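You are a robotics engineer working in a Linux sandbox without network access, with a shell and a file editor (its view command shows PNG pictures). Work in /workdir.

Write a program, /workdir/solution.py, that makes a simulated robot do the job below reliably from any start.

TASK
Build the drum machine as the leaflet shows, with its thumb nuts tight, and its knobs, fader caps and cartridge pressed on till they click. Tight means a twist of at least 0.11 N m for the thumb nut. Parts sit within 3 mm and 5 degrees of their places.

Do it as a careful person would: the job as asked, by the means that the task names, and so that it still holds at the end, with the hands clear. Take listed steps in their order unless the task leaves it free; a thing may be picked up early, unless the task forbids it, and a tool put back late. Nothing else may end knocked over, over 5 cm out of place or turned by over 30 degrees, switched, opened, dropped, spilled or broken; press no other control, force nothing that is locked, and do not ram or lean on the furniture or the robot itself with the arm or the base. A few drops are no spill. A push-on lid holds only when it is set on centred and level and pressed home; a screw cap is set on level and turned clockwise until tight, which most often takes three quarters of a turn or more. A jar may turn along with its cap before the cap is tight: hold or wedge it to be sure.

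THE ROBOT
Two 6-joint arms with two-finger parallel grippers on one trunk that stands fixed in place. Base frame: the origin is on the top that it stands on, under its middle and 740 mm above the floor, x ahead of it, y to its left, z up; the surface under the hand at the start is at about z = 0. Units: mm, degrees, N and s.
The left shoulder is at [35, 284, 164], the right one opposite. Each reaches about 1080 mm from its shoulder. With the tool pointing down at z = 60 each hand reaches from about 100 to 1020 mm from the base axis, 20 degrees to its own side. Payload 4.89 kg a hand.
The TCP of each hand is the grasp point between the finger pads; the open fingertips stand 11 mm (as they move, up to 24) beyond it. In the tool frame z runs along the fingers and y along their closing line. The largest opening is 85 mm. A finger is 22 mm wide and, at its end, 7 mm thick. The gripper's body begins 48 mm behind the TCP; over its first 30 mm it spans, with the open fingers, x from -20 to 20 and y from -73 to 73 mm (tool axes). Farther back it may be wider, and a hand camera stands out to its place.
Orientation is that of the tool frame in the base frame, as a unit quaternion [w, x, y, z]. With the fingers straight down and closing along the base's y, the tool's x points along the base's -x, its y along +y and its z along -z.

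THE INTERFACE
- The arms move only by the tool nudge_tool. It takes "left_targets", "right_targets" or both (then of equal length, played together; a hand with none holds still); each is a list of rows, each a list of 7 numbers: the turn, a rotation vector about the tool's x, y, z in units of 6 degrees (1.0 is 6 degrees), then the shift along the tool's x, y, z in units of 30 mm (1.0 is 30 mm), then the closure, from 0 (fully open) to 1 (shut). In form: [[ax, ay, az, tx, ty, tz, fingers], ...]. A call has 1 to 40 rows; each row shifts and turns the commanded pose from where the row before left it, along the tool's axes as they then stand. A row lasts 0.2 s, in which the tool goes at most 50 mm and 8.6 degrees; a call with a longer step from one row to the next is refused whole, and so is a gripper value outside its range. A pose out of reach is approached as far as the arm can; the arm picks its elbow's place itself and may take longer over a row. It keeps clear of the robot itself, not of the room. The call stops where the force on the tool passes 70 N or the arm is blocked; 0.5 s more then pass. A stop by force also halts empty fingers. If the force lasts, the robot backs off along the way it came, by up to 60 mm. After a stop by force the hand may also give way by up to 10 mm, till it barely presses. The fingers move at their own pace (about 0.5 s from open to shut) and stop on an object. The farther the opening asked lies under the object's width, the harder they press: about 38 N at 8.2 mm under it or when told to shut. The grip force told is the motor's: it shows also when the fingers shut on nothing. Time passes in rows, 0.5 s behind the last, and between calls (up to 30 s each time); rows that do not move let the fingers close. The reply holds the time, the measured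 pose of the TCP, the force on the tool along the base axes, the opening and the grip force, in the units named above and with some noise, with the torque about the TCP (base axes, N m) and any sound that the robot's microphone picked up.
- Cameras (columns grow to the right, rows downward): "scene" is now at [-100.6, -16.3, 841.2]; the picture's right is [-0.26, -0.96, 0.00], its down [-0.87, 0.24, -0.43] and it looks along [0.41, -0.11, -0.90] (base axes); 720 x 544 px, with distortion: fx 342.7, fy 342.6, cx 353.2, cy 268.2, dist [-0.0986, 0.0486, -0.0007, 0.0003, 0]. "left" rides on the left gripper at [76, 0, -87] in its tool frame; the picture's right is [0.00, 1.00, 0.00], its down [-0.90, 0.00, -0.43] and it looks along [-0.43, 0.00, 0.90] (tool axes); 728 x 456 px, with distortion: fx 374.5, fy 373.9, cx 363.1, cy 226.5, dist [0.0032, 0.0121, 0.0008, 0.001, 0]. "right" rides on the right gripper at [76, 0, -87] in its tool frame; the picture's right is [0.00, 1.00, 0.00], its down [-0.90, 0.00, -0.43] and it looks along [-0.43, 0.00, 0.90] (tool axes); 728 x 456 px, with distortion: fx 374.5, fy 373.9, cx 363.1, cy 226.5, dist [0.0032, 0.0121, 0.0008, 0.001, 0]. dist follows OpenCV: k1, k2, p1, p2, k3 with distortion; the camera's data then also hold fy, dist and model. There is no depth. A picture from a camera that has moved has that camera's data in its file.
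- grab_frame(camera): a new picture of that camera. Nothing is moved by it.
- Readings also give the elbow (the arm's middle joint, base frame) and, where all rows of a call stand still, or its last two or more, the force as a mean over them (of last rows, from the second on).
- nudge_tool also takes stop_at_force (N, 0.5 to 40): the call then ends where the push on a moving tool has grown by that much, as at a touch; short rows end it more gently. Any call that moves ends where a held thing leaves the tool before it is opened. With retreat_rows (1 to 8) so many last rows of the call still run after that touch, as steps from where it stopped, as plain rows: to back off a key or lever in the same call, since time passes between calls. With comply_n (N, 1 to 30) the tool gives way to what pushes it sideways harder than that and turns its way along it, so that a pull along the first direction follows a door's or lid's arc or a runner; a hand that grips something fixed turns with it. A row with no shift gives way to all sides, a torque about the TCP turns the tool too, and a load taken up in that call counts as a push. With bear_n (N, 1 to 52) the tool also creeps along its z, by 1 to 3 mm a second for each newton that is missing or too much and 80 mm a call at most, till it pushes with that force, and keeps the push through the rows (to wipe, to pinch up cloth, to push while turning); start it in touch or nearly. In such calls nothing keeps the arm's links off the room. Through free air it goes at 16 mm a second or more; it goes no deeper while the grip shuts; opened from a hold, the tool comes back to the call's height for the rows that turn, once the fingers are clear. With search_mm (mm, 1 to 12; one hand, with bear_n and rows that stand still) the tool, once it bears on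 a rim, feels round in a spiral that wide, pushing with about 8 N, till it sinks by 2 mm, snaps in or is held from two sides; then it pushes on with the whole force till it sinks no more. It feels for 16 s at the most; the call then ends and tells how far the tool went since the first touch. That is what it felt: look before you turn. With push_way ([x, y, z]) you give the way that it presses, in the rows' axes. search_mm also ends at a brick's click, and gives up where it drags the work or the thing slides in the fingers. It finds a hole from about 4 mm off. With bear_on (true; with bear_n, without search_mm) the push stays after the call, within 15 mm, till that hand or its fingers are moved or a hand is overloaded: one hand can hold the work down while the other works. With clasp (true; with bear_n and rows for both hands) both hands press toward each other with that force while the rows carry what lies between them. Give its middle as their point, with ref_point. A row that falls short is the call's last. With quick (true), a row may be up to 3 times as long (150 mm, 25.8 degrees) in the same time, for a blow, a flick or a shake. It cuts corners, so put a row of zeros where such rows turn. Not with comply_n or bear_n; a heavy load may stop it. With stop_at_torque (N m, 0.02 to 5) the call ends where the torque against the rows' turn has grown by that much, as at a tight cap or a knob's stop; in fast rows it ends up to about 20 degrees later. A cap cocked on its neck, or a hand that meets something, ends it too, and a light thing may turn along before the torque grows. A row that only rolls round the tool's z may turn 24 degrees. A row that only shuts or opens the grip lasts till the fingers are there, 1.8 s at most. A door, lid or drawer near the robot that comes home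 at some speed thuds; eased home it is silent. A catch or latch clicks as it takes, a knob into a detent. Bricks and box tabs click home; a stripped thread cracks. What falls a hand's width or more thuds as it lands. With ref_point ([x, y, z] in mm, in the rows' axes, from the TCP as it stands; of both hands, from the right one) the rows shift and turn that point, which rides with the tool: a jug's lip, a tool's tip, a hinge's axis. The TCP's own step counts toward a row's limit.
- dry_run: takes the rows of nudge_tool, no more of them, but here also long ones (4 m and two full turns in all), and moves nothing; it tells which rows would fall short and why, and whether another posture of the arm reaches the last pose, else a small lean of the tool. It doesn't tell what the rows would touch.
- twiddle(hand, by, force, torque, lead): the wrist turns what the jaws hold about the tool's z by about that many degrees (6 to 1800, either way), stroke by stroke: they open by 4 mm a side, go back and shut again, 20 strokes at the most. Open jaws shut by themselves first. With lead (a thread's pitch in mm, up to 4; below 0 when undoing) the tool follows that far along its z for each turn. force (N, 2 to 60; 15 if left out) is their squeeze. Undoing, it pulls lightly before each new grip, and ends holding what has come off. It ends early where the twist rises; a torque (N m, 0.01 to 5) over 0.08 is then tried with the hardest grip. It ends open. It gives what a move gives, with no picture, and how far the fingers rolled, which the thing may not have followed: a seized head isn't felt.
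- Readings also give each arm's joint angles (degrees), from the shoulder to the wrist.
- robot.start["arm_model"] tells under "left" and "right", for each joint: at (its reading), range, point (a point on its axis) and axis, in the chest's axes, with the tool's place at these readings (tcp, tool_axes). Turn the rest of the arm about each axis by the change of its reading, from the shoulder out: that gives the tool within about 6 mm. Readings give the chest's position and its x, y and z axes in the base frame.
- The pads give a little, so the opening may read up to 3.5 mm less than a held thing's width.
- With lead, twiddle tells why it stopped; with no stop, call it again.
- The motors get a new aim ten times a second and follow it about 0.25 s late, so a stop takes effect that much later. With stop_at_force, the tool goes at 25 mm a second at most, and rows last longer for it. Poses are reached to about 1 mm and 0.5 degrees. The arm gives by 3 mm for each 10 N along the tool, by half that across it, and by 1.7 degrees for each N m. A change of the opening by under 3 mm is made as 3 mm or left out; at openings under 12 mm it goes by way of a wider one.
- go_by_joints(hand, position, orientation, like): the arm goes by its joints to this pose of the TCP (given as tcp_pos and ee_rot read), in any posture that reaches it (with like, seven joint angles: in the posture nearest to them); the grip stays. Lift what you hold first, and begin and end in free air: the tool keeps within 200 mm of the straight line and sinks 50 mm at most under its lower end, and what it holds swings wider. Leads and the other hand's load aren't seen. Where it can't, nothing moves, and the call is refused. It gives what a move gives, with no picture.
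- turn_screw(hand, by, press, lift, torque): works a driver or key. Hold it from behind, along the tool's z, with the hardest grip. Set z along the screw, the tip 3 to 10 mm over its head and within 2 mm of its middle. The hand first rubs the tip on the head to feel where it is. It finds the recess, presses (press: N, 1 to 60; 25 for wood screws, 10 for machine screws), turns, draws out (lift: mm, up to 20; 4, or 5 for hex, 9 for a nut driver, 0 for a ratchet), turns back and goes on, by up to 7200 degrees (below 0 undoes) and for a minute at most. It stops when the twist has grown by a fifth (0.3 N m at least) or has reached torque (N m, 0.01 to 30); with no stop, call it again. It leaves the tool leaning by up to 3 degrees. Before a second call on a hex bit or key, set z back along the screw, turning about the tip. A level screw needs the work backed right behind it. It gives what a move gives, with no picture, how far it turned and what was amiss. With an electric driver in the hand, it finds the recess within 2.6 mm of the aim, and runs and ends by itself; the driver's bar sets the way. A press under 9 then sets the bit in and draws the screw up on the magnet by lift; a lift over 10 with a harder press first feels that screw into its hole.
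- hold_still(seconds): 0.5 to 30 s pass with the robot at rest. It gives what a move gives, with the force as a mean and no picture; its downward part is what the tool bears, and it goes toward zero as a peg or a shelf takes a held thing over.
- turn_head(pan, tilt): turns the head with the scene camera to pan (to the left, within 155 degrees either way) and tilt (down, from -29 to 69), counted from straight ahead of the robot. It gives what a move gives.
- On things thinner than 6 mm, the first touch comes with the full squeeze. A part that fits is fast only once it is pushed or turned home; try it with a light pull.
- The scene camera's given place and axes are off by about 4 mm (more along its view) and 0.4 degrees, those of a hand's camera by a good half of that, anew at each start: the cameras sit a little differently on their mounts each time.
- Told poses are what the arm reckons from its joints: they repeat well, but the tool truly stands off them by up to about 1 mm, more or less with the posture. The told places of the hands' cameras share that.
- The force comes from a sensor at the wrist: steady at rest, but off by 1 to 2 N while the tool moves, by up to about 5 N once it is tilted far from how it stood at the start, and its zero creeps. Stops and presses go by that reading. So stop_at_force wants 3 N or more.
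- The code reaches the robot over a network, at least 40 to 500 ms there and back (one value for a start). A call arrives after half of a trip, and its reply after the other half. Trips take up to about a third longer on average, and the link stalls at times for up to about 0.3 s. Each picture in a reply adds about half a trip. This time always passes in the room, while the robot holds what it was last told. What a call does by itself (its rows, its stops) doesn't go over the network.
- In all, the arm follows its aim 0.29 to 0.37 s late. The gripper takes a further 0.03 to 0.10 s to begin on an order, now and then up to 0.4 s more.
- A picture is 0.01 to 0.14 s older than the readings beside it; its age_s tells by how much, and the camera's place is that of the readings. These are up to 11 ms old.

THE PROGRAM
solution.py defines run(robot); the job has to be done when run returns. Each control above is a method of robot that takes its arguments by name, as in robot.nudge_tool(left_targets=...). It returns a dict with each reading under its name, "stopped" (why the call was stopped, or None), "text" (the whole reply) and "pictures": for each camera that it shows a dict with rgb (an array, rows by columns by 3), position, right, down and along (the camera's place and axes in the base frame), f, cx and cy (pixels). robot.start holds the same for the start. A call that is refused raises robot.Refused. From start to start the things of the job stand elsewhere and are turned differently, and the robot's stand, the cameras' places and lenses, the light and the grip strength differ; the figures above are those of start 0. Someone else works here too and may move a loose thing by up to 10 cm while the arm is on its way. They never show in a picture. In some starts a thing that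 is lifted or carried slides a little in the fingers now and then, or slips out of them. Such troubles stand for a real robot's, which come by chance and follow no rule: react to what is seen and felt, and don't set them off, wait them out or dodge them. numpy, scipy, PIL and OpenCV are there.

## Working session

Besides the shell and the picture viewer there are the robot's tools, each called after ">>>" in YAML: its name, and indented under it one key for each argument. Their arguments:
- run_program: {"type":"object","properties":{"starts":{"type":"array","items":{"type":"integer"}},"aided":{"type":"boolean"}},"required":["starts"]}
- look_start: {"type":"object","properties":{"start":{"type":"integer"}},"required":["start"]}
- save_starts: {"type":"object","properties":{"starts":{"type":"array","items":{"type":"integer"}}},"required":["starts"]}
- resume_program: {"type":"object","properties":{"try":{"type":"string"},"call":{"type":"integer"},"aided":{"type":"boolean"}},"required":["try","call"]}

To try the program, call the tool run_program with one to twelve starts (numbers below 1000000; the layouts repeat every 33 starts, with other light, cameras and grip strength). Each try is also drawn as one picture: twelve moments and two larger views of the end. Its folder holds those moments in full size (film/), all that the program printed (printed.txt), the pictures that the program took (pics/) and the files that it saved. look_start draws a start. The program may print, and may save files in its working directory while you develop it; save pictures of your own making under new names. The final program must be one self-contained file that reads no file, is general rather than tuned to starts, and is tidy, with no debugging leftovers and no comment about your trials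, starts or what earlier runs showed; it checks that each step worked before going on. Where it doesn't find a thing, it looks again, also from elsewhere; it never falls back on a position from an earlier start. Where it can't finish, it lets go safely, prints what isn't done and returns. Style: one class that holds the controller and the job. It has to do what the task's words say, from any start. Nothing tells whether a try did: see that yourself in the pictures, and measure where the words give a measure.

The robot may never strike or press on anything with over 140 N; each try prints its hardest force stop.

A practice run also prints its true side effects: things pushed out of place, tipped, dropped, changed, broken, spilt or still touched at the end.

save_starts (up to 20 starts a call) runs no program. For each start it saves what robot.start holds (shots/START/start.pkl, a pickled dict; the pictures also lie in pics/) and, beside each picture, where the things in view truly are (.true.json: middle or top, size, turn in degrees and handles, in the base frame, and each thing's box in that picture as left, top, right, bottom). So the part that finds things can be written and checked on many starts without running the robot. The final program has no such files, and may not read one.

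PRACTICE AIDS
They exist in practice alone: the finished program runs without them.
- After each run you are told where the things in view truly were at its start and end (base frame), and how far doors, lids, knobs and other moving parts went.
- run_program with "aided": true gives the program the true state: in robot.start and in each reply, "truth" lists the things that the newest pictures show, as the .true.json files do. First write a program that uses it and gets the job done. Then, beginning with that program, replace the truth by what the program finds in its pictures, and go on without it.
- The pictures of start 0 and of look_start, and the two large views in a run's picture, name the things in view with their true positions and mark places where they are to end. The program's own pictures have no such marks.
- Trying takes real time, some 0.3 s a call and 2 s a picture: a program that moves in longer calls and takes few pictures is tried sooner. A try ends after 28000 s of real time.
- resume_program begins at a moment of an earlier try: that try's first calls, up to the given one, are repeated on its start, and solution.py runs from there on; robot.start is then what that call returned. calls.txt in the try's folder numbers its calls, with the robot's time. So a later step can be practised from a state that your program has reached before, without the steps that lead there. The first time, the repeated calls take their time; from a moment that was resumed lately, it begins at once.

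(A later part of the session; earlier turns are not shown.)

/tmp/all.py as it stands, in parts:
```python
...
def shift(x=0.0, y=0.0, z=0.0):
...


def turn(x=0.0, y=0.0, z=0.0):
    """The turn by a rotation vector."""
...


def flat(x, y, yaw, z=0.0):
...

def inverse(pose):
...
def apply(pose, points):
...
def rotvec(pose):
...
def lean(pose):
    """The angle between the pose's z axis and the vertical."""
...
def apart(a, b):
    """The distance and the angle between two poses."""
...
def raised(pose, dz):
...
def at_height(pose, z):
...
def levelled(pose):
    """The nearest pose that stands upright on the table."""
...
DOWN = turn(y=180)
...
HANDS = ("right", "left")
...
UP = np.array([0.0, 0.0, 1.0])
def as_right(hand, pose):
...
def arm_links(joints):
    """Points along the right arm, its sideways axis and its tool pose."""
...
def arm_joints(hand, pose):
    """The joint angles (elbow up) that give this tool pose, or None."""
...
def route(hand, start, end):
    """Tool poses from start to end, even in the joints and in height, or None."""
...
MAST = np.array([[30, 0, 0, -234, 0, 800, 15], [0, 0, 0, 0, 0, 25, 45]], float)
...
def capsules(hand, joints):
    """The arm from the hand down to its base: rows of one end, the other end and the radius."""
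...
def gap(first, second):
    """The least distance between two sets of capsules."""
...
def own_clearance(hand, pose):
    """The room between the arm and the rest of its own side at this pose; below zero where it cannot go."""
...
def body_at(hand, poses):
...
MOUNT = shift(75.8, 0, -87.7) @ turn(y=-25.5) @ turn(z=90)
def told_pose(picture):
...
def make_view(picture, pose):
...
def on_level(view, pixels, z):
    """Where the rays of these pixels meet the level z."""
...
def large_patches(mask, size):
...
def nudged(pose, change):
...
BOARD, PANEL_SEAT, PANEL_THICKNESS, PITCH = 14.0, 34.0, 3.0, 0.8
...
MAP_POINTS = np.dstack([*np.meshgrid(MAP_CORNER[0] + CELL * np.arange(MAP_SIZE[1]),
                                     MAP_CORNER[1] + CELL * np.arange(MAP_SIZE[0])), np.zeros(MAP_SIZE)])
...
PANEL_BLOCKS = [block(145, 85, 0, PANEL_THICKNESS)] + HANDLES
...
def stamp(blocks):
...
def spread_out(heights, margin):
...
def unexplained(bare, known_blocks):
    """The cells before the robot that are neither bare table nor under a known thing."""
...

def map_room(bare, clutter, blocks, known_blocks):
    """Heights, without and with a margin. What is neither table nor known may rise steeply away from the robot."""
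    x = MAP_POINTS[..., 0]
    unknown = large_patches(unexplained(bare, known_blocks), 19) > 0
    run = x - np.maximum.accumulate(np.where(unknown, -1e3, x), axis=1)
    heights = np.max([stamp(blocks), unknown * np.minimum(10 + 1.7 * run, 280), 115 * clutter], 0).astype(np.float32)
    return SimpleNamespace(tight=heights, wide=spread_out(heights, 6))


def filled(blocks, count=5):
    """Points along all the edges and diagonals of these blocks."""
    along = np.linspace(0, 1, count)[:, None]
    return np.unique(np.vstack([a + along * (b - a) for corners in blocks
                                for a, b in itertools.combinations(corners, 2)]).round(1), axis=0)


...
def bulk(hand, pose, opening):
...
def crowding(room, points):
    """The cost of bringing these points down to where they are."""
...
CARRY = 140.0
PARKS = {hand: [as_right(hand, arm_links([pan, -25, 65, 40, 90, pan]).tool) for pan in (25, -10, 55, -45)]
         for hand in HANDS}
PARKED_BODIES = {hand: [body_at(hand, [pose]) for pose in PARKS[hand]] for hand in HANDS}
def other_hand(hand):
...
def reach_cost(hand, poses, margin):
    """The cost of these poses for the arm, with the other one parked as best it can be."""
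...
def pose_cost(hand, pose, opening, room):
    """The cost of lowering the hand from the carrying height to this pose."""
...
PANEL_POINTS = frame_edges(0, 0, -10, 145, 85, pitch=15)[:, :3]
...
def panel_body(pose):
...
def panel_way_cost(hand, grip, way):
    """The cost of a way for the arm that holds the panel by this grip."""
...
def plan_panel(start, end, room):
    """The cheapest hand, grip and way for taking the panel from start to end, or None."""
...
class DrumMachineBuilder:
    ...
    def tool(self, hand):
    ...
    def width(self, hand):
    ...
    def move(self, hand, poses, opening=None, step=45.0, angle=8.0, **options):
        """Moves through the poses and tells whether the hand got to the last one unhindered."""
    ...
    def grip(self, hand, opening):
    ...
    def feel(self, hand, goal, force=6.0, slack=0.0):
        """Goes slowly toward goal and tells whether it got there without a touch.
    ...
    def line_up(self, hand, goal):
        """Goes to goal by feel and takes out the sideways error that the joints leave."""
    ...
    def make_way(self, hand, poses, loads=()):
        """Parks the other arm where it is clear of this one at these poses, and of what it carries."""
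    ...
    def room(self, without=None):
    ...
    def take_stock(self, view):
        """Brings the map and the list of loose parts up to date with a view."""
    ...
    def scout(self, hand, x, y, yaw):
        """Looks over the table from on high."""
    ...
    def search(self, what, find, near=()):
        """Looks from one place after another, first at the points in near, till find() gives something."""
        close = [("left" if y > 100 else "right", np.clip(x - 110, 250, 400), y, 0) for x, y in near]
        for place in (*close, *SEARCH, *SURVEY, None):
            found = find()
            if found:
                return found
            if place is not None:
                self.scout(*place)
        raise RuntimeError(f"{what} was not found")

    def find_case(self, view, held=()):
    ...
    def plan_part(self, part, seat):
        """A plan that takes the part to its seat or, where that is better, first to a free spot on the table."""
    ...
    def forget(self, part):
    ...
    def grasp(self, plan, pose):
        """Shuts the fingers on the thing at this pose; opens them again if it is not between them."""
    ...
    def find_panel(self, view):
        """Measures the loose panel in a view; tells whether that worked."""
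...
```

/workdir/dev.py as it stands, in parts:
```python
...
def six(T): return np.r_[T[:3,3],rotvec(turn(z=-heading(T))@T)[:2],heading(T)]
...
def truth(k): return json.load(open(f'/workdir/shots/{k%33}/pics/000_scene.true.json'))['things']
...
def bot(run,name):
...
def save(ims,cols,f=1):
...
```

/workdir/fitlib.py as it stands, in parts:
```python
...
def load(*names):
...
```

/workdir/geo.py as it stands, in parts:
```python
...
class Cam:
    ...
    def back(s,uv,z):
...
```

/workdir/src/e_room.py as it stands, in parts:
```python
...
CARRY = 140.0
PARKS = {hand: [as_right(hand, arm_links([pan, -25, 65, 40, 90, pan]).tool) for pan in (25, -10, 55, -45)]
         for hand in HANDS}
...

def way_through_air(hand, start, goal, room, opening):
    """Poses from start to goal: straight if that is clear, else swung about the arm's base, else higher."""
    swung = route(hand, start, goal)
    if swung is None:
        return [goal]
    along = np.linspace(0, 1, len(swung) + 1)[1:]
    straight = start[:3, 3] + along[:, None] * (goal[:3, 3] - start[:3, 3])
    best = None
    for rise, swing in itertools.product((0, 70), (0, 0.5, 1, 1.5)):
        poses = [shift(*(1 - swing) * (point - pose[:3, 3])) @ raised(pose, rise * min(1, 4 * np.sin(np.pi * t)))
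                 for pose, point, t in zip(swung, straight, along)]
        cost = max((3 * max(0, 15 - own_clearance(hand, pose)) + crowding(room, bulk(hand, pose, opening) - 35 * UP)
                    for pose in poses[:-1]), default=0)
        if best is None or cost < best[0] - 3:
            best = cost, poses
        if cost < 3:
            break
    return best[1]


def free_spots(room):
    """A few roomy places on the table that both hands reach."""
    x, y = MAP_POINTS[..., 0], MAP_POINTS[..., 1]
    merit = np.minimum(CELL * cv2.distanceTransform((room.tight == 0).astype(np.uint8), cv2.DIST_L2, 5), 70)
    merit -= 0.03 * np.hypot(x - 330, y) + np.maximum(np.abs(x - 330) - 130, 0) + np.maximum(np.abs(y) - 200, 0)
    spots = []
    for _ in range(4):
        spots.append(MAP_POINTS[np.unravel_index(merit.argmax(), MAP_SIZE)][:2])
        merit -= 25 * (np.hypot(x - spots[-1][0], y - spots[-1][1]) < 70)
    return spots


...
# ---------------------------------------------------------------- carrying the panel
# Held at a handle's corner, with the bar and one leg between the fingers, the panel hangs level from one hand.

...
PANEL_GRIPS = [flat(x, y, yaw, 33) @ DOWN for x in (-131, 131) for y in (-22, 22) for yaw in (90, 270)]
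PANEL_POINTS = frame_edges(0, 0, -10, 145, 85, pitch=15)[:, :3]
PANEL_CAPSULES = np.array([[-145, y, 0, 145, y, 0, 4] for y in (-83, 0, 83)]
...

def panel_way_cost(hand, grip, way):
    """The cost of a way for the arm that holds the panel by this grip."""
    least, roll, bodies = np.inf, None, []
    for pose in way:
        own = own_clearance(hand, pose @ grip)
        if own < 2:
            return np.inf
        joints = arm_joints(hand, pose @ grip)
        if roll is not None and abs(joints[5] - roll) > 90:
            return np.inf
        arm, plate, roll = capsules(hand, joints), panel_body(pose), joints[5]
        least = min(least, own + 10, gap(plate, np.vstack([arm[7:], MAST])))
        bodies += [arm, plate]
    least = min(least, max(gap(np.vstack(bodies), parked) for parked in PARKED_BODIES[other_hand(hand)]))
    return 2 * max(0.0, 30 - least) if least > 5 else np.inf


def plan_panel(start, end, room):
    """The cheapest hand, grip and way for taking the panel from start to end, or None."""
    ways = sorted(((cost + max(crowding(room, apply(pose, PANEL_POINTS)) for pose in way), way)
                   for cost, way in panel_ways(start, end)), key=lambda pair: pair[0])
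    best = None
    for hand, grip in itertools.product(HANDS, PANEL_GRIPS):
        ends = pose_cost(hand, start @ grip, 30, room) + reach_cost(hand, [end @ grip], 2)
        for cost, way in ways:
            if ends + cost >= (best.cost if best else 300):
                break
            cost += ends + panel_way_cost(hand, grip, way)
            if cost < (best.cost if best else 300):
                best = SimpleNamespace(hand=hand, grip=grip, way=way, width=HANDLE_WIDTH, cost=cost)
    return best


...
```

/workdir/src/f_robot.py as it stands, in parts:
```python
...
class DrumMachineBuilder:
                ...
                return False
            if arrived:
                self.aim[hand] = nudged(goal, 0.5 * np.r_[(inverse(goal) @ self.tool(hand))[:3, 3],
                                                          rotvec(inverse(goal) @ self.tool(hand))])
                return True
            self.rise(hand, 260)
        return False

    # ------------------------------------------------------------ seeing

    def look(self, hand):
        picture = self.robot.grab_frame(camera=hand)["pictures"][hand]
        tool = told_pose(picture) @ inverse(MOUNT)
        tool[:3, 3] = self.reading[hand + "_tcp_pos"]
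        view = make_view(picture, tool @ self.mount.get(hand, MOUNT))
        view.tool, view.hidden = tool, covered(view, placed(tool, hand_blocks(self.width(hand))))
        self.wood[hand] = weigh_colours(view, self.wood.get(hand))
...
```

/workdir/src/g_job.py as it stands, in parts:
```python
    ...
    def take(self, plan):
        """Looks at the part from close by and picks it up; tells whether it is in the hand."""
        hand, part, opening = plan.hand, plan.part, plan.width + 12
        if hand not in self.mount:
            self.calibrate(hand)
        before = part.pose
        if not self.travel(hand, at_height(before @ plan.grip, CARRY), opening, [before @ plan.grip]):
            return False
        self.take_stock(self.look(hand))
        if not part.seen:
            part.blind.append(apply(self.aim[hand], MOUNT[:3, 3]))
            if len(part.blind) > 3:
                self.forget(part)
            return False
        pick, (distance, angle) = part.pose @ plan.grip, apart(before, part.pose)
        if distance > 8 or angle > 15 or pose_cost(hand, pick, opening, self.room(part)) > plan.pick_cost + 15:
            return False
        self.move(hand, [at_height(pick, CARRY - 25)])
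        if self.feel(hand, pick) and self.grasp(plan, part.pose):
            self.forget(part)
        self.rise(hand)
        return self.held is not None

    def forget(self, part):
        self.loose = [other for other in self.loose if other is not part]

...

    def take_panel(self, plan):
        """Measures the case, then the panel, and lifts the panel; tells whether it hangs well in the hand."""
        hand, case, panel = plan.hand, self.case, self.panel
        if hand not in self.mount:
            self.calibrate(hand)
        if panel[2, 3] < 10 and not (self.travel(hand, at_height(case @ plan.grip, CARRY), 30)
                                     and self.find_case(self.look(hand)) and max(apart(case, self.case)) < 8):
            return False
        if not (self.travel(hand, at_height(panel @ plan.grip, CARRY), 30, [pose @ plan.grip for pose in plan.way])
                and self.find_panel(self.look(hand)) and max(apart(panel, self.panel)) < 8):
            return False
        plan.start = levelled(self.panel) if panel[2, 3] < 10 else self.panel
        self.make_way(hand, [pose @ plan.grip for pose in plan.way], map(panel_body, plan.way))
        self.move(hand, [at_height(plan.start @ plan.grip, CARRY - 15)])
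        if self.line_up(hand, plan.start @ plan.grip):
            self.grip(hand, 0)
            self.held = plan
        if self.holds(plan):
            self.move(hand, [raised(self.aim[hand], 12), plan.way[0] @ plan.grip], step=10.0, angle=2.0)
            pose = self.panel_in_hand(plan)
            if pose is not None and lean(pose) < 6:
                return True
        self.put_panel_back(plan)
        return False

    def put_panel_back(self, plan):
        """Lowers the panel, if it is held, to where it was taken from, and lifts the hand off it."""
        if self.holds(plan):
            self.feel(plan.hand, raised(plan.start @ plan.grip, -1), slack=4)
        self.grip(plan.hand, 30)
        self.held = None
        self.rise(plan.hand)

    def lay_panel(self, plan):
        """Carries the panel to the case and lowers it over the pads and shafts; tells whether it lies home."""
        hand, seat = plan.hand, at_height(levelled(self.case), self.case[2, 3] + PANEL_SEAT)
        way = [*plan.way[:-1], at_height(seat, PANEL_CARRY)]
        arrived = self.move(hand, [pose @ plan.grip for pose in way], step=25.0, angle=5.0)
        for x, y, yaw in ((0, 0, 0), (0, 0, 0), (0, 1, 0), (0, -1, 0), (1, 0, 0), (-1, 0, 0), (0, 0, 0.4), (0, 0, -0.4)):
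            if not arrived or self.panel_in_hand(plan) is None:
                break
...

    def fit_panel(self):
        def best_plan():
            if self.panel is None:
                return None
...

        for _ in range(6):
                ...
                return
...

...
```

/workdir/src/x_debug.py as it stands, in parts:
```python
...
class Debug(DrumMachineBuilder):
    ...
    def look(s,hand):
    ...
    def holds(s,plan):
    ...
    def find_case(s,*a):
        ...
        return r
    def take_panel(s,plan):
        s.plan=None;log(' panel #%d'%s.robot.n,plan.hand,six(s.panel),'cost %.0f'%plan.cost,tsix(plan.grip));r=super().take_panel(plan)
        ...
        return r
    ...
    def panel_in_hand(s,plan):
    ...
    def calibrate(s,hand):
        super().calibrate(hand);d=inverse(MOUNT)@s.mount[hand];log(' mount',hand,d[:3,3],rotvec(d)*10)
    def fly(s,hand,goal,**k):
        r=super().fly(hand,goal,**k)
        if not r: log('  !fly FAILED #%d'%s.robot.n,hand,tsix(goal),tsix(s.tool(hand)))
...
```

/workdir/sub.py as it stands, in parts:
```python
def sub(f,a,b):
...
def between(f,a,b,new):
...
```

View /workdir/view/a.png

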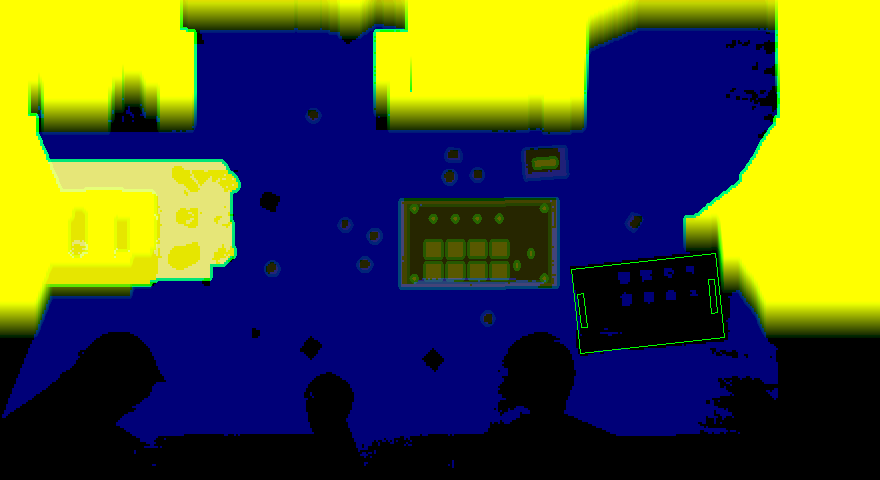

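```bash
cd /workdir; cat sub.py; cp -r src src_v2; cat > s1.py <<'E'
from sub import *
sub('e','for pan in (25, -10, 55, -45)]','for pan in (25, -10, 55, -45, 130)]')
between('e','def way_through_air','def free_spots','''def clearance(hand, pose, other):
    """The room between the arm and the rest of the robot, of which other is the other arm."""
    own = own_clearance(hand, pose)
    return min(own, gap(body_at(hand, [pose]), other)) if own > -100 else own


def leg_through_air(hand, start, goal, room, other):
    """Poses from start to goal: straight if that is clear, else swung about the arm's base, else higher."""
    swung = route(hand, start, goal)
    if swung is None:
        return [goal]
    along = np.linspace(0, 1, len(swung) + 1)[1:]
    straight = start[:3, 3] + along[:, None] * (goal[:3, 3] - start[:3, 3])
    best = None
    for rise, swing in itertools.product((0, 70), (0, 0.5, 1, 1.5, -0.5)):
        poses = [shift(*(1 - swing) * (point - pose[:3, 3])) @ raised(pose, rise * min(1, 4 * np.sin(np.pi * t)))
                 for pose, point, t in zip(swung, straight, along)]
        cost = max((3 * max(0, 15 - clearance(hand, pose, other)) + crowding(room, bulk(hand, pose, 30) - 35 * UP)
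                    for pose in poses[:-1]), default=0)
        if best is None or cost < best[0] - 3:
            best = cost, poses
        if cost < 3:
            break
    return best[1]


def way_through_air(hand, start, goal, room, other):
    """Poses from start to goal, both included, that leave or reach the lower of the two straight from above."""
    low, high = sorted((start, goal), key=lambda pose: pose[2, 3])
    stops = []
    if high[2, 3] - low[2, 3] > 100:
        stops += [at_height(low, z) for z in (280, 240, 200, 170)
                  if z > low[2, 3] and clearance(hand, at_height(low, z), other) > 0][:1]
        stops += PARKS[hand][:1] if high[0, 3] < 0 else []
    stops = [start, *(stops if low is start else stops[::-1]), goal]
    return [start] + [pose for a, b in zip(stops, stops[1:]) for pose in leg_through_air(hand, a, b, room, other)]


''')
between('e','# Held at a handle','PANEL_POINTS','''# Held at a handle's corner, with the bar and the whole of one leg between the fingers, the panel hangs from one hand.
# It sags by a few degrees till the leg's foot lies against one finger and the bar against the other.

PANEL_CARRY, HANDLE_WIDTH = 85.0, 9.5
PANEL_GRIPS = [SimpleNamespace(pick=flat(131 * x, 22 * y, yaw, 27.5) @ DOWN,
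                               hang=shift(131.8 * x, 22 * y, 27.8) @ turn(y=4.3 * x, z=-1.5 * x * y) @ turn(z=yaw) @ DOWN)
               for x in (-1, 1) for y in (-1, 1) for yaw in (90, 270)]
''')
between('e','def panel_way_cost','def plan_panel','''def panel_way_cost(hand, grip, way):
    """The cost of a way for the arm that holds the panel by this grip."""
    gaps, roll, bodies = [], None, []
    for pose in way:
        own = own_clearance(hand, pose @ grip)
        if own < 2:
            return np.inf
        joints = arm_joints(hand, pose @ grip)
        if roll is not None and abs(joints[5] - roll) > 90:
            return np.inf
        arm, plate, roll = capsules(hand, joints), panel_body(pose), joints[5]
        gaps.append(min(own, gap(plate, np.vstack([arm[7:], MAST]))) + 10)
        bodies += [arm, plate]
    gaps.append(max(gap(np.vstack(bodies), parked) for parked in PARKED_BODIES[other_hand(hand)]))
    return sum(max(0.0, 35 - room) for room in gaps) if min(gaps) > 5 else np.inf


''')
sub('e','ends = pose_cost(hand, start @ grip, 30, room) + reach_cost(hand, [end @ grip], 2)','ends = pose_cost(hand, start @ grip.pick, 30, room) + reach_cost(hand, [end @ grip.hang], 2)')
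sub('e','panel_way_cost(hand, grip, way)\n            if','panel_way_cost(hand, grip.hang, way)\n            if')
sub('e','SimpleNamespace(hand=hand, grip=grip, way=way,','SimpleNamespace(hand=hand, pick=grip.pick, grip=grip.hang, way=way,')
between('f','    def fly(','    # ------------------------------------------------------------ seeing','''    def turn_back(self, hand, way, **pace):
        """Goes back along a way from where the hand has come to a stop on it."""
        nearest = np.argmin([sum(apart(pose, self.aim[hand])) for pose in way])
        self.move(hand, way[:max(nearest, 1)][::-1], **pace)

    def fly(self, hand, goal, opening=None):
        """Goes through the air to goal and tells whether it got there with what it holds; if hindered, it turns back."""
        other, held = other_hand(hand), self.width(hand) if opening is None else 0.0
        way = way_through_air(hand, self.aim[hand], goal, self.room(), body_at(other, [self.aim[other]]))
        arrived = self.move(hand, way[1:], opening)
        if self.width(hand) < held - 4:
            return False
        if not arrived:
            self.turn_back(hand, way)
        return arrived

    def travel(self, hand, goal, opening=None, then=()):
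        """Takes the hand to goal, with the other arm out of its way; then lists poses that it is to reach from there."""
        self.make_way(hand, [goal, at_height(goal, 280), *then, *(route(hand, self.aim[hand], goal) or [])])
        if not self.fly(hand, goal, opening):
            return False
        error = inverse(goal) @ self.tool(hand)
        self.aim[hand] = nudged(goal, 0.5 * np.r_[error[:3, 3], rotvec(error)])
        return True

''')
between('g','        before = part.pose\n','    def forget','''        before, above = part.pose, at_height(part.pose @ plan.grip, CARRY)
        part.seen = False
        if self.travel(hand, above, opening, [before @ plan.grip]):
            self.take_stock(self.look(hand))
        if part.seen:
            pick, (distance, angle) = part.pose @ plan.grip, apart(before, part.pose)
            if distance > 8 or angle > 15 or pose_cost(hand, pick, opening, self.room(part)) > plan.pick_cost + 15:
                return False
            if self.move(hand, [at_height(pick, CARRY - 25)]) and self.feel(hand, pick):
                self.grasp(plan, part.pose)
            self.rise(hand)
        part.blind.append(apply(above, MOUNT[:3, 3]))
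        if self.held is not None or len(part.blind) > 3:
            self.forget(part)
        return self.held is not None

''')
between('g','    def take_panel','    def fit_panel','''    def take_panel(self, plan):
        """Measures the case, then the panel, and lifts the panel; tells whether it hangs well in the hand."""
        hand, case, panel = plan.hand, self.case, self.panel
        if hand not in self.mount:
            self.calibrate(hand)
        if panel[2, 3] < 10 and not (self.travel(hand, at_height(case @ plan.grip, CARRY), 30)
                                     and self.find_case(self.look(hand)) and max(apart(case, self.case)) < 8):
            return False
        if not (self.travel(hand, at_height(panel @ plan.pick, CARRY), 30, [pose @ plan.grip for pose in plan.way])
                and self.find_panel(self.look(hand)) and max(apart(panel, self.panel)) < 8):
            return False
        plan.start = levelled(self.panel) if panel[2, 3] < 10 else self.panel
        self.make_way(hand, [pose @ plan.grip for pose in plan.way], map(panel_body, plan.way))
        self.move(hand, [at_height(plan.start @ plan.pick, CARRY - 15)])
        if self.line_up(hand, raised(plan.start @ plan.pick, 6)):
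            self.grip(hand, 15)
            self.feel(hand, raised(self.aim[hand], -12), 4, slack=8)
            self.grip(hand, 0)
            self.held = plan
        if self.holds(plan):
            self.move(hand, [raised(self.aim[hand], 25), plan.way[0] @ plan.grip], **GENTLY)
            pose = self.panel_in_hand(plan)
            if pose is not None and lean(pose) < 4:
                return True
        self.put_panel_back(plan)
        return False

    def put_panel_back(self, plan):
        """Lowers the panel, if it is held, to where it was taken from, and lifts the hand off it."""
        if self.holds(plan):
            self.feel(plan.hand, raised(plan.start @ plan.grip, -1), slack=4)
        self.grip(plan.hand, 30)
        self.held = None
        self.rise(plan.hand)

    def lay_panel(self, plan):
        """Carries the panel to the case and lowers it over the pads and shafts; tells whether it lies home."""
        hand, seat = plan.hand, at_height(levelled(self.case), self.case[2, 3] + PANEL_SEAT)
        way = [*plan.way[:-1], at_height(seat, PANEL_CARRY)]
        hangs = all(self.move(hand, [pose @ plan.grip for pose in way[first:first + 5]], **GENTLY)
                    and self.panel_in_hand(plan) is not None for first in range(0, len(way), 5))
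        for x, y, yaw in ((0, 0, 0), (0, 0, 0), (0, 1, 0), (0, -1, 0), (1, 0, 0), (-1, 0, 0), (0, 0, 0.4), (0, 0, -0.4)):
            if not hangs:
                break
            self.line_up(hand, seat @ flat(x, y, yaw, 21) @ plan.grip)
            self.feel(hand, raised(self.aim[hand], -25), slack=7)
            pose = self.panel_in_hand(plan)
            if pose is not None and np.abs(apply(inverse(seat) @ pose, PANEL_BLOCKS[0][:4])[:, 2]).max() < 5:
                self.grip(hand, 19)
                self.held, self.panel = None, pose
                self.rise(hand)
                self.panel_on = self.find_panel(self.look(hand)) and max(apart(seat, self.panel)) < 3
                return self.panel_on
            self.move(hand, [at_height(self.aim[hand], PANEL_CARRY + plan.grip[2, 3])], **GENTLY)
            hangs = self.panel_in_hand(plan) is not None
        if self.holds(plan):
            self.move(hand, [raised(self.aim[hand], 50)], **GENTLY)
            self.turn_back(hand, [raised(pose @ plan.grip, 50) for pose in way], **GENTLY)
        else:
            self.panel = None
        self.put_panel_back(plan)
        return False

''')
sub('e','PANEL_CARRY, HANDLE_WIDTH = 85.0, 9.5\n','PANEL_CARRY, HANDLE_WIDTH, GENTLY = 85.0, 9.5, {"step": 10.0, "angle": 2.0}\n')
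E
python3 s1.py; sed -i 's/def fly(s,hand,goal,\*\*k):/def fly(s,hand,goal,*k):/; s/r=super().fly(hand,goal,\*\*k)/r=super().fly(hand,goal,*k)/' src/x_debug.py; ./build.sh; cat > s1.py <<'E'
from dev import *
b=bot('025_start11','09');t=time.time();p=plan_panel(b.panel,raised(b.case,34),b.room(without=b.panel));print(p.hand,p.cost,six(p.grip@DOWN),time.time()-t)
for run,st,kind,seat in (('025_start6','13','nut',shift(-130,-70,37)),('025_start10','04','pad',shift(-48,-55,14))):
    b=bot(run,st)
    for part in b.loose:
        if part.kind==kind:
            pl=b.plan_part(part,seat);print(six(part.pose),pl.hand,pl.cost,pl.pick_cost,six(part.pose@pl.grip@DOWN),pl.seat is None)
            h=pl.hand;pick=part.pose@pl.grip;G=at_height(pick,140)
            body=body_at(h,[G,pick,at_height(G,280)]+route(h,b.aim[h],G));gs=[gap(body,k) for k in PARKED_BODIES[other_hand(h)]];o=PARKED_BODIES[other_hand(h)][np.argmax(gs)]
            w=way_through_air(h,b.aim[h],G,b.room(),o);print(np.round(gs),[round(clearance(h,q,o)) for q in w+[pick]])
E
python3 s1.py; python3 t12.py
```

```text
def sub(f,a,b):
    f='/workdir/src/'+[x for x in __import__('os').listdir('/workdir/src') if x.startswith(f+'_')][0]
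    s=open(f).read();assert s.count(a)==1,(f,s.count(a),a);open(f,'w').write(s.replace(a,b))
def between(f,a,b,new):
    f='/workdir/src/'+[x for x in __import__('os').listdir('/workdir/src') if x.startswith(f+'_')][0]
    s=open(f).read();assert s.count(a)==1,(f,s.count(a),a);i=s.index(a);j=s.index(b,i+1) if b else len(s);open(f,'w').write(s[:i]+new+s[j:])
right 90.56056440023691 [-131.8    22.     27.8    -4.3     0.06   91.5 ] 1.487273931503296
[ 31.34 307.23   0.     0.     0.     0.14] right 42.68092813761497 4.481443105857522 [ 28.38 299.03  30.58  -0.   -24.    70.14] True
[ -97. -119.  -57. -112.   13.] [201, 226, 195, 146, 107, 86, 71, 61, 61, 24, 16, 16]
[440.53 -31.06   0.     0.     0.    -1.95] right 8.900790644709168 0.0 [440.53 -31.06  41.98   0.    -0.    88.05] False
[252. 277. 277. 250. 414.] [145, 176, 206, 202, 197]
[281.75  96.65   0.     0.     0.    76.4 ] right 9.188574461385826 0.0 [ 281.75   96.65   41.98   -0.     -0.   -103.6 ] False
[ 84. 112. 151.  89. 230.] [145, 163, 181, 184, 203, 200, 203, 181]
[  71.69 -201.83    0.      0.      0.     25.63] left 13.561647090449322 0.0 [  71.69 -201.83   41.98   -0.     -0.    -64.37] False
[ -34.  -64.   -3. -115.   72.] [211, 176, 139, 109, 90, 89, 106, 124, 98, 82, 72]
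[135.64 298.23   0.     0.     0.    46.9 ] right 19.33868854320589 0.8621252848432448 [138.37 295.67  41.58   0.   -12.   136.9 ] False
[   3.  -67.   19. -116.   19.] [145, 159, 140, 138, 156, 92, 31, 19]
[537.39 144.62   0.     0.     0.     0.57] right 8.791678738125764 0.0 [537.39 144.62  41.98  -0.    -0.   -89.43] False
[240. 208. 246. 208. 347.] [145, 186, 209, 198, 187, 178, 174]
(0 (r 3) 2 l0 l0 r0 l0); (1 (r 3) 2 l0 l14 l0 r0); (2 (r 1) 2 r0 l0 r0 l0); (3 (l 0) 1 None None None None); (4 (r 2) 1 l0 l3 r0 r0); (5 (r 2) 2 l0 l3 r0 l0); (6 (r 0) 1 r0 l0 r0 l0); (7 (r 0) 1 l0 l0 l0 r0); (8 (r 2) 1 l0 l0 r0 r0); (9 (r 1) 1 l0 l0 r0 r0); (10 (l 3) 4 l0 l0 r0 r0); (11 nopanel); (12 (r 1) 1 r0 r17 r0 l0); (13 (r 2) 3 l0 l16 r0 r0); (14 (r 1) 1 r0 l*0 r0 l0); (15 (r 1) 1 l0 l3 r0 r0); (16 (r 0) 1 l0 l0 l0 r0); (17 (r 1) 1 None None None None); (18 (r 1) 1 r0 l0 r0 l0); (19 (r 3) 3 r0 r0 r0 l*0); (20 (l 16) 4 l0 l0 r0 r0); (21 (l 3) 4 r0 l0 r0 l0); (22 (r 1) 1 l0 l0 r0 r0); (23 (r 2) 2 l0 l11 r0 r0); (24 (r 0) 1 r0 l0 r0 l0); (25 (r 2) 2 l0 l0 l0 r0); (26 (r 3) 3 l0 l0 r0 r0); (27 (r 8) 2 None None None None); (28 (r 1) 1 r0 l0 r0 l0); (29 (r 1) 1 r0 l0 r0 l0); (30 (r 1) 1 r0 l8 r0 l0); (31 (r 2) 1 r0 l0 r0 l0); (32 (r 0) 1 l0 l3 r0 r0)
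```

```bash
cd /workdir; cat > s1.py <<'E'
from dev import *
b=bot('025_start11','09');room=b.room(without=b.panel);p=plan_panel(b.panel,raised(b.case,34),room)
print([round(crowding(room,apply(q,PANEL_POINTS))) for q in p.way],panel_way_cost(p.hand,p.grip,p.way))
print([(round(own_clearance(p.hand,q@p.grip)),round(gap(panel_body(q),capsules(p.hand,arm_joints(p.hand,q@p.grip))[7:]))) for q in p.way])
ims=[cv2.resize(cv2.imread(f'shots/{k}/pics/000_scene.png')[...,::-1],(480,363)) for k in (3,17,27,11,12,20)];save(ims,3)
print([(k,[t['centre'][:2] for t in truth(k) if t['name'] in('drum machine case','top panel')]) for k in (3,17,27,11,12,20)])
E
python3 s1.py
```

```text
[0, 7, 0, 0, 0, 0, 0, 0, 0, 0, 0, 0, 0, 0, 0] 79.9055287395529
[(147, -2), (148, -1), (151, 7), (155, 17), (160, 24), (164, 30), (168, 37), (170, 35), (171, 28), (170, 26), (168, 28), (163, 36), (158, 48), (150, 62), (142, 78)]
[(3, [[313.0, -100.0], [267.0, -469.0]]), (17, [[313.0, -100.0], [352.0, -436.0]]), (27, [[313.0, -100.0], [304.0, -492.0]]), (11, [[313.0, -300.0]]), (12, [[313.0, -421.0], [189.0, -784.0]]), (20, [[313.0, -200.0], [262.0, -564.0]])]
```

View /workdir/view/a.png

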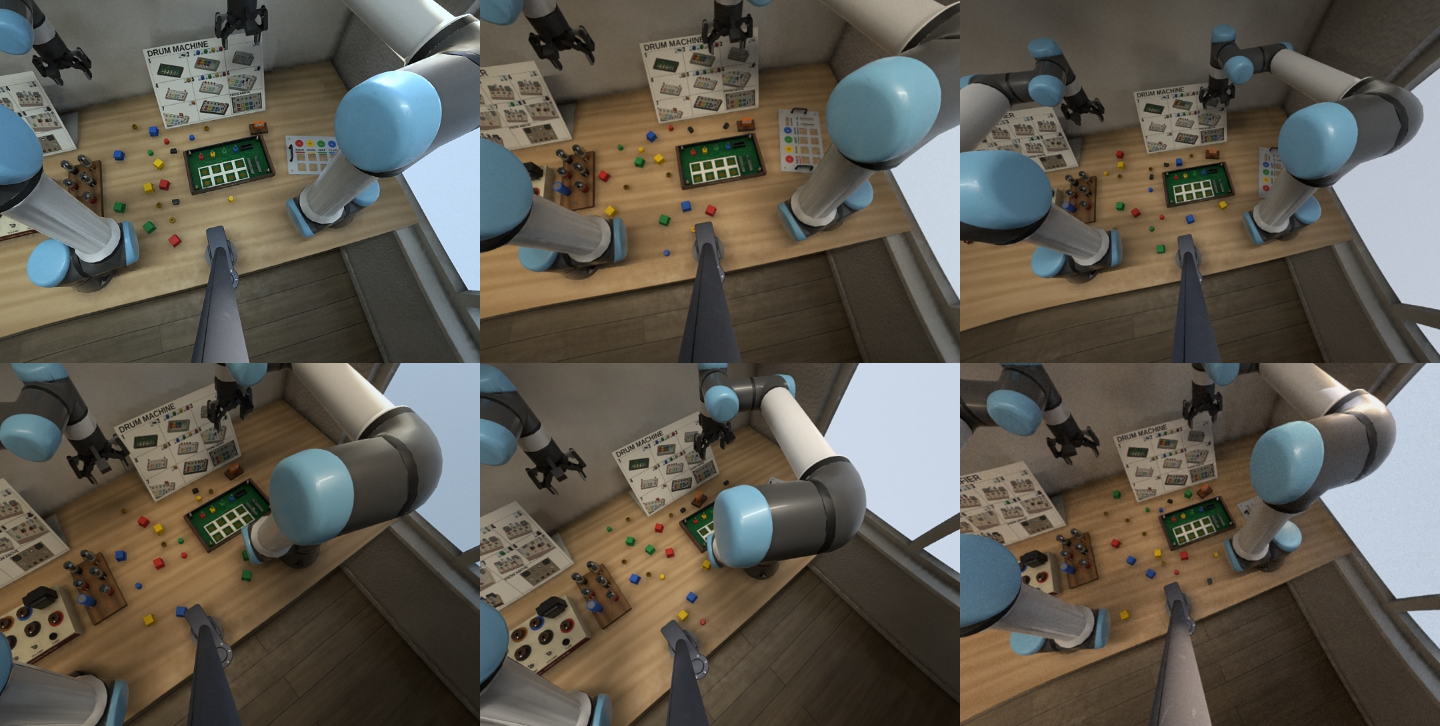

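```bash
cd /workdir; cat > s1.py <<'E'
from dev import *
for k,pts in ((3,[(333,60),(418,222)]),(17,[(850-480,58),(908-480,232)]),(27,[(1290-960,100),(1352-960,238)]),(11,[(283,400-363),(413,505-363)]),(12,[(735-480,400-363)]),(20,[(1285-960,425-363),(1378-960,555-363)])):
    p=pickle.load(open(f'shots/{k}/start.pkl','rb'))['pictures']['scene'];v=make_view(p,told_pose(p));print(k,on_level(v,np.array(pts)*1.5,0)[:,:2].round().tolist())
print([ (c[:,[0,3]].min(1)-c[:,6]).min().round() for c in PARKED_BODIES['right']],[ (c[:,[1,4]].min(1)-c[:,6]).min().round() for c in PARKED_BODIES['right']])
print(sorted(t['centre'][1] for k in range(33) for t in truth(k) if t['name']=='drum machine case'))
E
python3 s1.py
```

```text
3 [[744.0, -713.0], [-66.0, -690.0]]
17 [[770.0, -857.0], [-76.0, -710.0]]
27 [[774.0, -789.0], [-72.0, -703.0]]
11 [[743.0, -916.0], [-58.0, -951.0]]
12 [[1036.0, -1168.0]]
20 [[747.0, -951.0], [-135.0, -892.0]]
[np.float64(-241.0), np.float64(-199.0), np.float64(-236.0), np.float64(-149.0), np.float64(-258.0)] [np.float64(-578.0), np.float64(-512.0), np.float64(-649.0), np.float64(-542.0), np.float64(-726.0)]
[-421.0, -300.0, -300.0, -299.0, -294.0, -270.0, -269.0, -265.0, -250.0, -250.0, -243.0, -236.0, -229.0, -220.0, -215.0, -215.0, -212.0, -200.0, -200.0, -200.0, -193.0, -182.0, -173.0, -162.0, -157.0, -150.0, -143.0, -125.0, -122.0, -116.0, -100.0, -100.0, -100.0]
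```

```bash
cd /workdir; cat > s1.py <<'E'
from sub import *
between('e','PARKS = {','PARKED_BODIES','''PARK_JOINTS = [[pan, -25, 65, 40, 90, pan] for pan in (25, -10, 55, -45)] + [[130, -5, 40, 35, 90, 130]]
PARKS = {hand: [as_right(hand, arm_links(joints).tool) for joints in PARK_JOINTS] for hand in HANDS}
''')
between('e','def map_room','def filled','''def table_end(bare):
    """The least y up to which the table has been seen; a wall may stand right beyond it."""
    return MAP_POINTS[np.argmax(bare.sum(1) > 20), 0, 1]


def map_room(bare, clutter, blocks, known_blocks):
    """Heights, without and with a margin. What is neither table nor known may rise steeply away from the robot."""
    x, y = MAP_POINTS[..., 0], MAP_POINTS[..., 1]
    unknown = large_patches(unexplained(bare, known_blocks), 19) > 0
    run = x - np.maximum.accumulate(np.where(unknown, -1e3, x), axis=1)
    heights = np.max([stamp(blocks), unknown * np.minimum(10 + 1.7 * run, 280), 115 * clutter,
                      1000 * (y < table_end(bare))], 0).astype(np.float32)
    return SimpleNamespace(tight=heights, wide=spread_out(heights, 6))


''')
sub('f','''            if place is not None:
                self.scout(*place)
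''','''            if place is not None:
                hand, x, y, yaw = place
                self.scout(hand, x, max(y, table_end(self.bare) + 150), yaw)
''')
E
python3 s1.py; ./build.sh; cat > s1.py <<'E'
from dev import *
print([ (c[:,[0,3]].min(1)-c[:,6]).min().round() for c in PARKED_BODIES['right']],[ (c[:,[1,4]].min(1)-c[:,6]).min().round() for c in PARKED_BODIES['right']],[six(p@DOWN) for p in PARKS['right'][-1:]])
for d in sorted(glob.glob('runs/02[45]_*'))+['runs/015_start3']:
    run=d[5:]
    try: b=bot(run,'01')
    except Exception as e: print(run,'no');continue
    b.clutter=getattr(b,'clutter',b.bare&False)
    p=plan_panel(b.panel,raised(b.case,34),b.room(without=b.panel))
    print(run,round(b.case[1,3]),table_end(b.bare),p and (p.hand,round(p.cost)))
b=bot('025_start10','04');room=b.room()
for h in HANDS:
    o=PARKED_BODIES[other_hand(h)][0]
    for a,c in ((0,4),(4,0),(2,4),(3,4)):
        w=way_through_air(h,PARKS[h][a],PARKS[h][c],room,o);print([(round(arm_joints(h,q)[0]),round(clearance(h,q,o))) for q in w],min((c[:,[1,4]].min(1)-c[:,6]).min().round() for q in w for c in [capsules('right',arm_joints(h,q))]))
    break
E
python3 s1.py
```

```text
[np.float64(-241.0), np.float64(-199.0), np.float64(-236.0), np.float64(-149.0), np.float64(-333.0)] [np.float64(-578.0), np.float64(-512.0), np.float64(-649.0), np.float64(-542.0), np.float64(-617.0)] [array([-227.64, -285.67,  666.49,    0.  ,   -0.  ,   -0.  ])]
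024_start0 -182 -708.0 ('left', 3)
024_start1 -230 -804.0 ('right', 3)
024_start12 -419 -1000.0 ('right', 1)
024_start2 -160 -760.0 ('left', 28)
025_start10 -148 -756.0 ('left', 3)
025_start11 -302 -896.0 ('right', 92)
025_start4 -251 -852.0 ('right', 2)
025_start5 -300 -940.0 ('right', 2)
025_start6 -118 -712.0 ('right', 0)
025_start7 -244 -808.0 ('right', 0)
025_start8 -204 -808.0 ('right', 2)
025_start9 -212 -812.0 ('right', 1)
015_start3 -98 -704.0 ('left', 0)
[(25, 201), (29, 205), (35, 203), (43, 193), (54, 185), (68, 181), (82, 181), (95, 184), (106, 180), (115, 176), (123, 178), (130, 183)] -674.0
[(130, 183), (123, 178), (115, 176), (106, 180), (95, 184), (82, 181), (68, 181), (54, 185), (43, 193), (35, 203), (29, 205), (25, 201)] -674.0
[(55, 211), (63, 203), (73, 188), (84, 176), (95, 168), (105, 164), (115, 166), (123, 172), (130, 183)] -667.0
[(-45, 165), (-42, 152), (-39, 139), (-36, 128), (-32, 119), (-27, 116), (-20, 124), (-10, 152), (5, 185), (22, 186), (40, 181), (57, 179), (73, 180), (86, 181), (97, 164), (107, 156), (116, 157), (123, 167), (130, 183)] -657.0
```

```bash
cd /workdir; ./build.sh dev -
```

```text
(no output)
```

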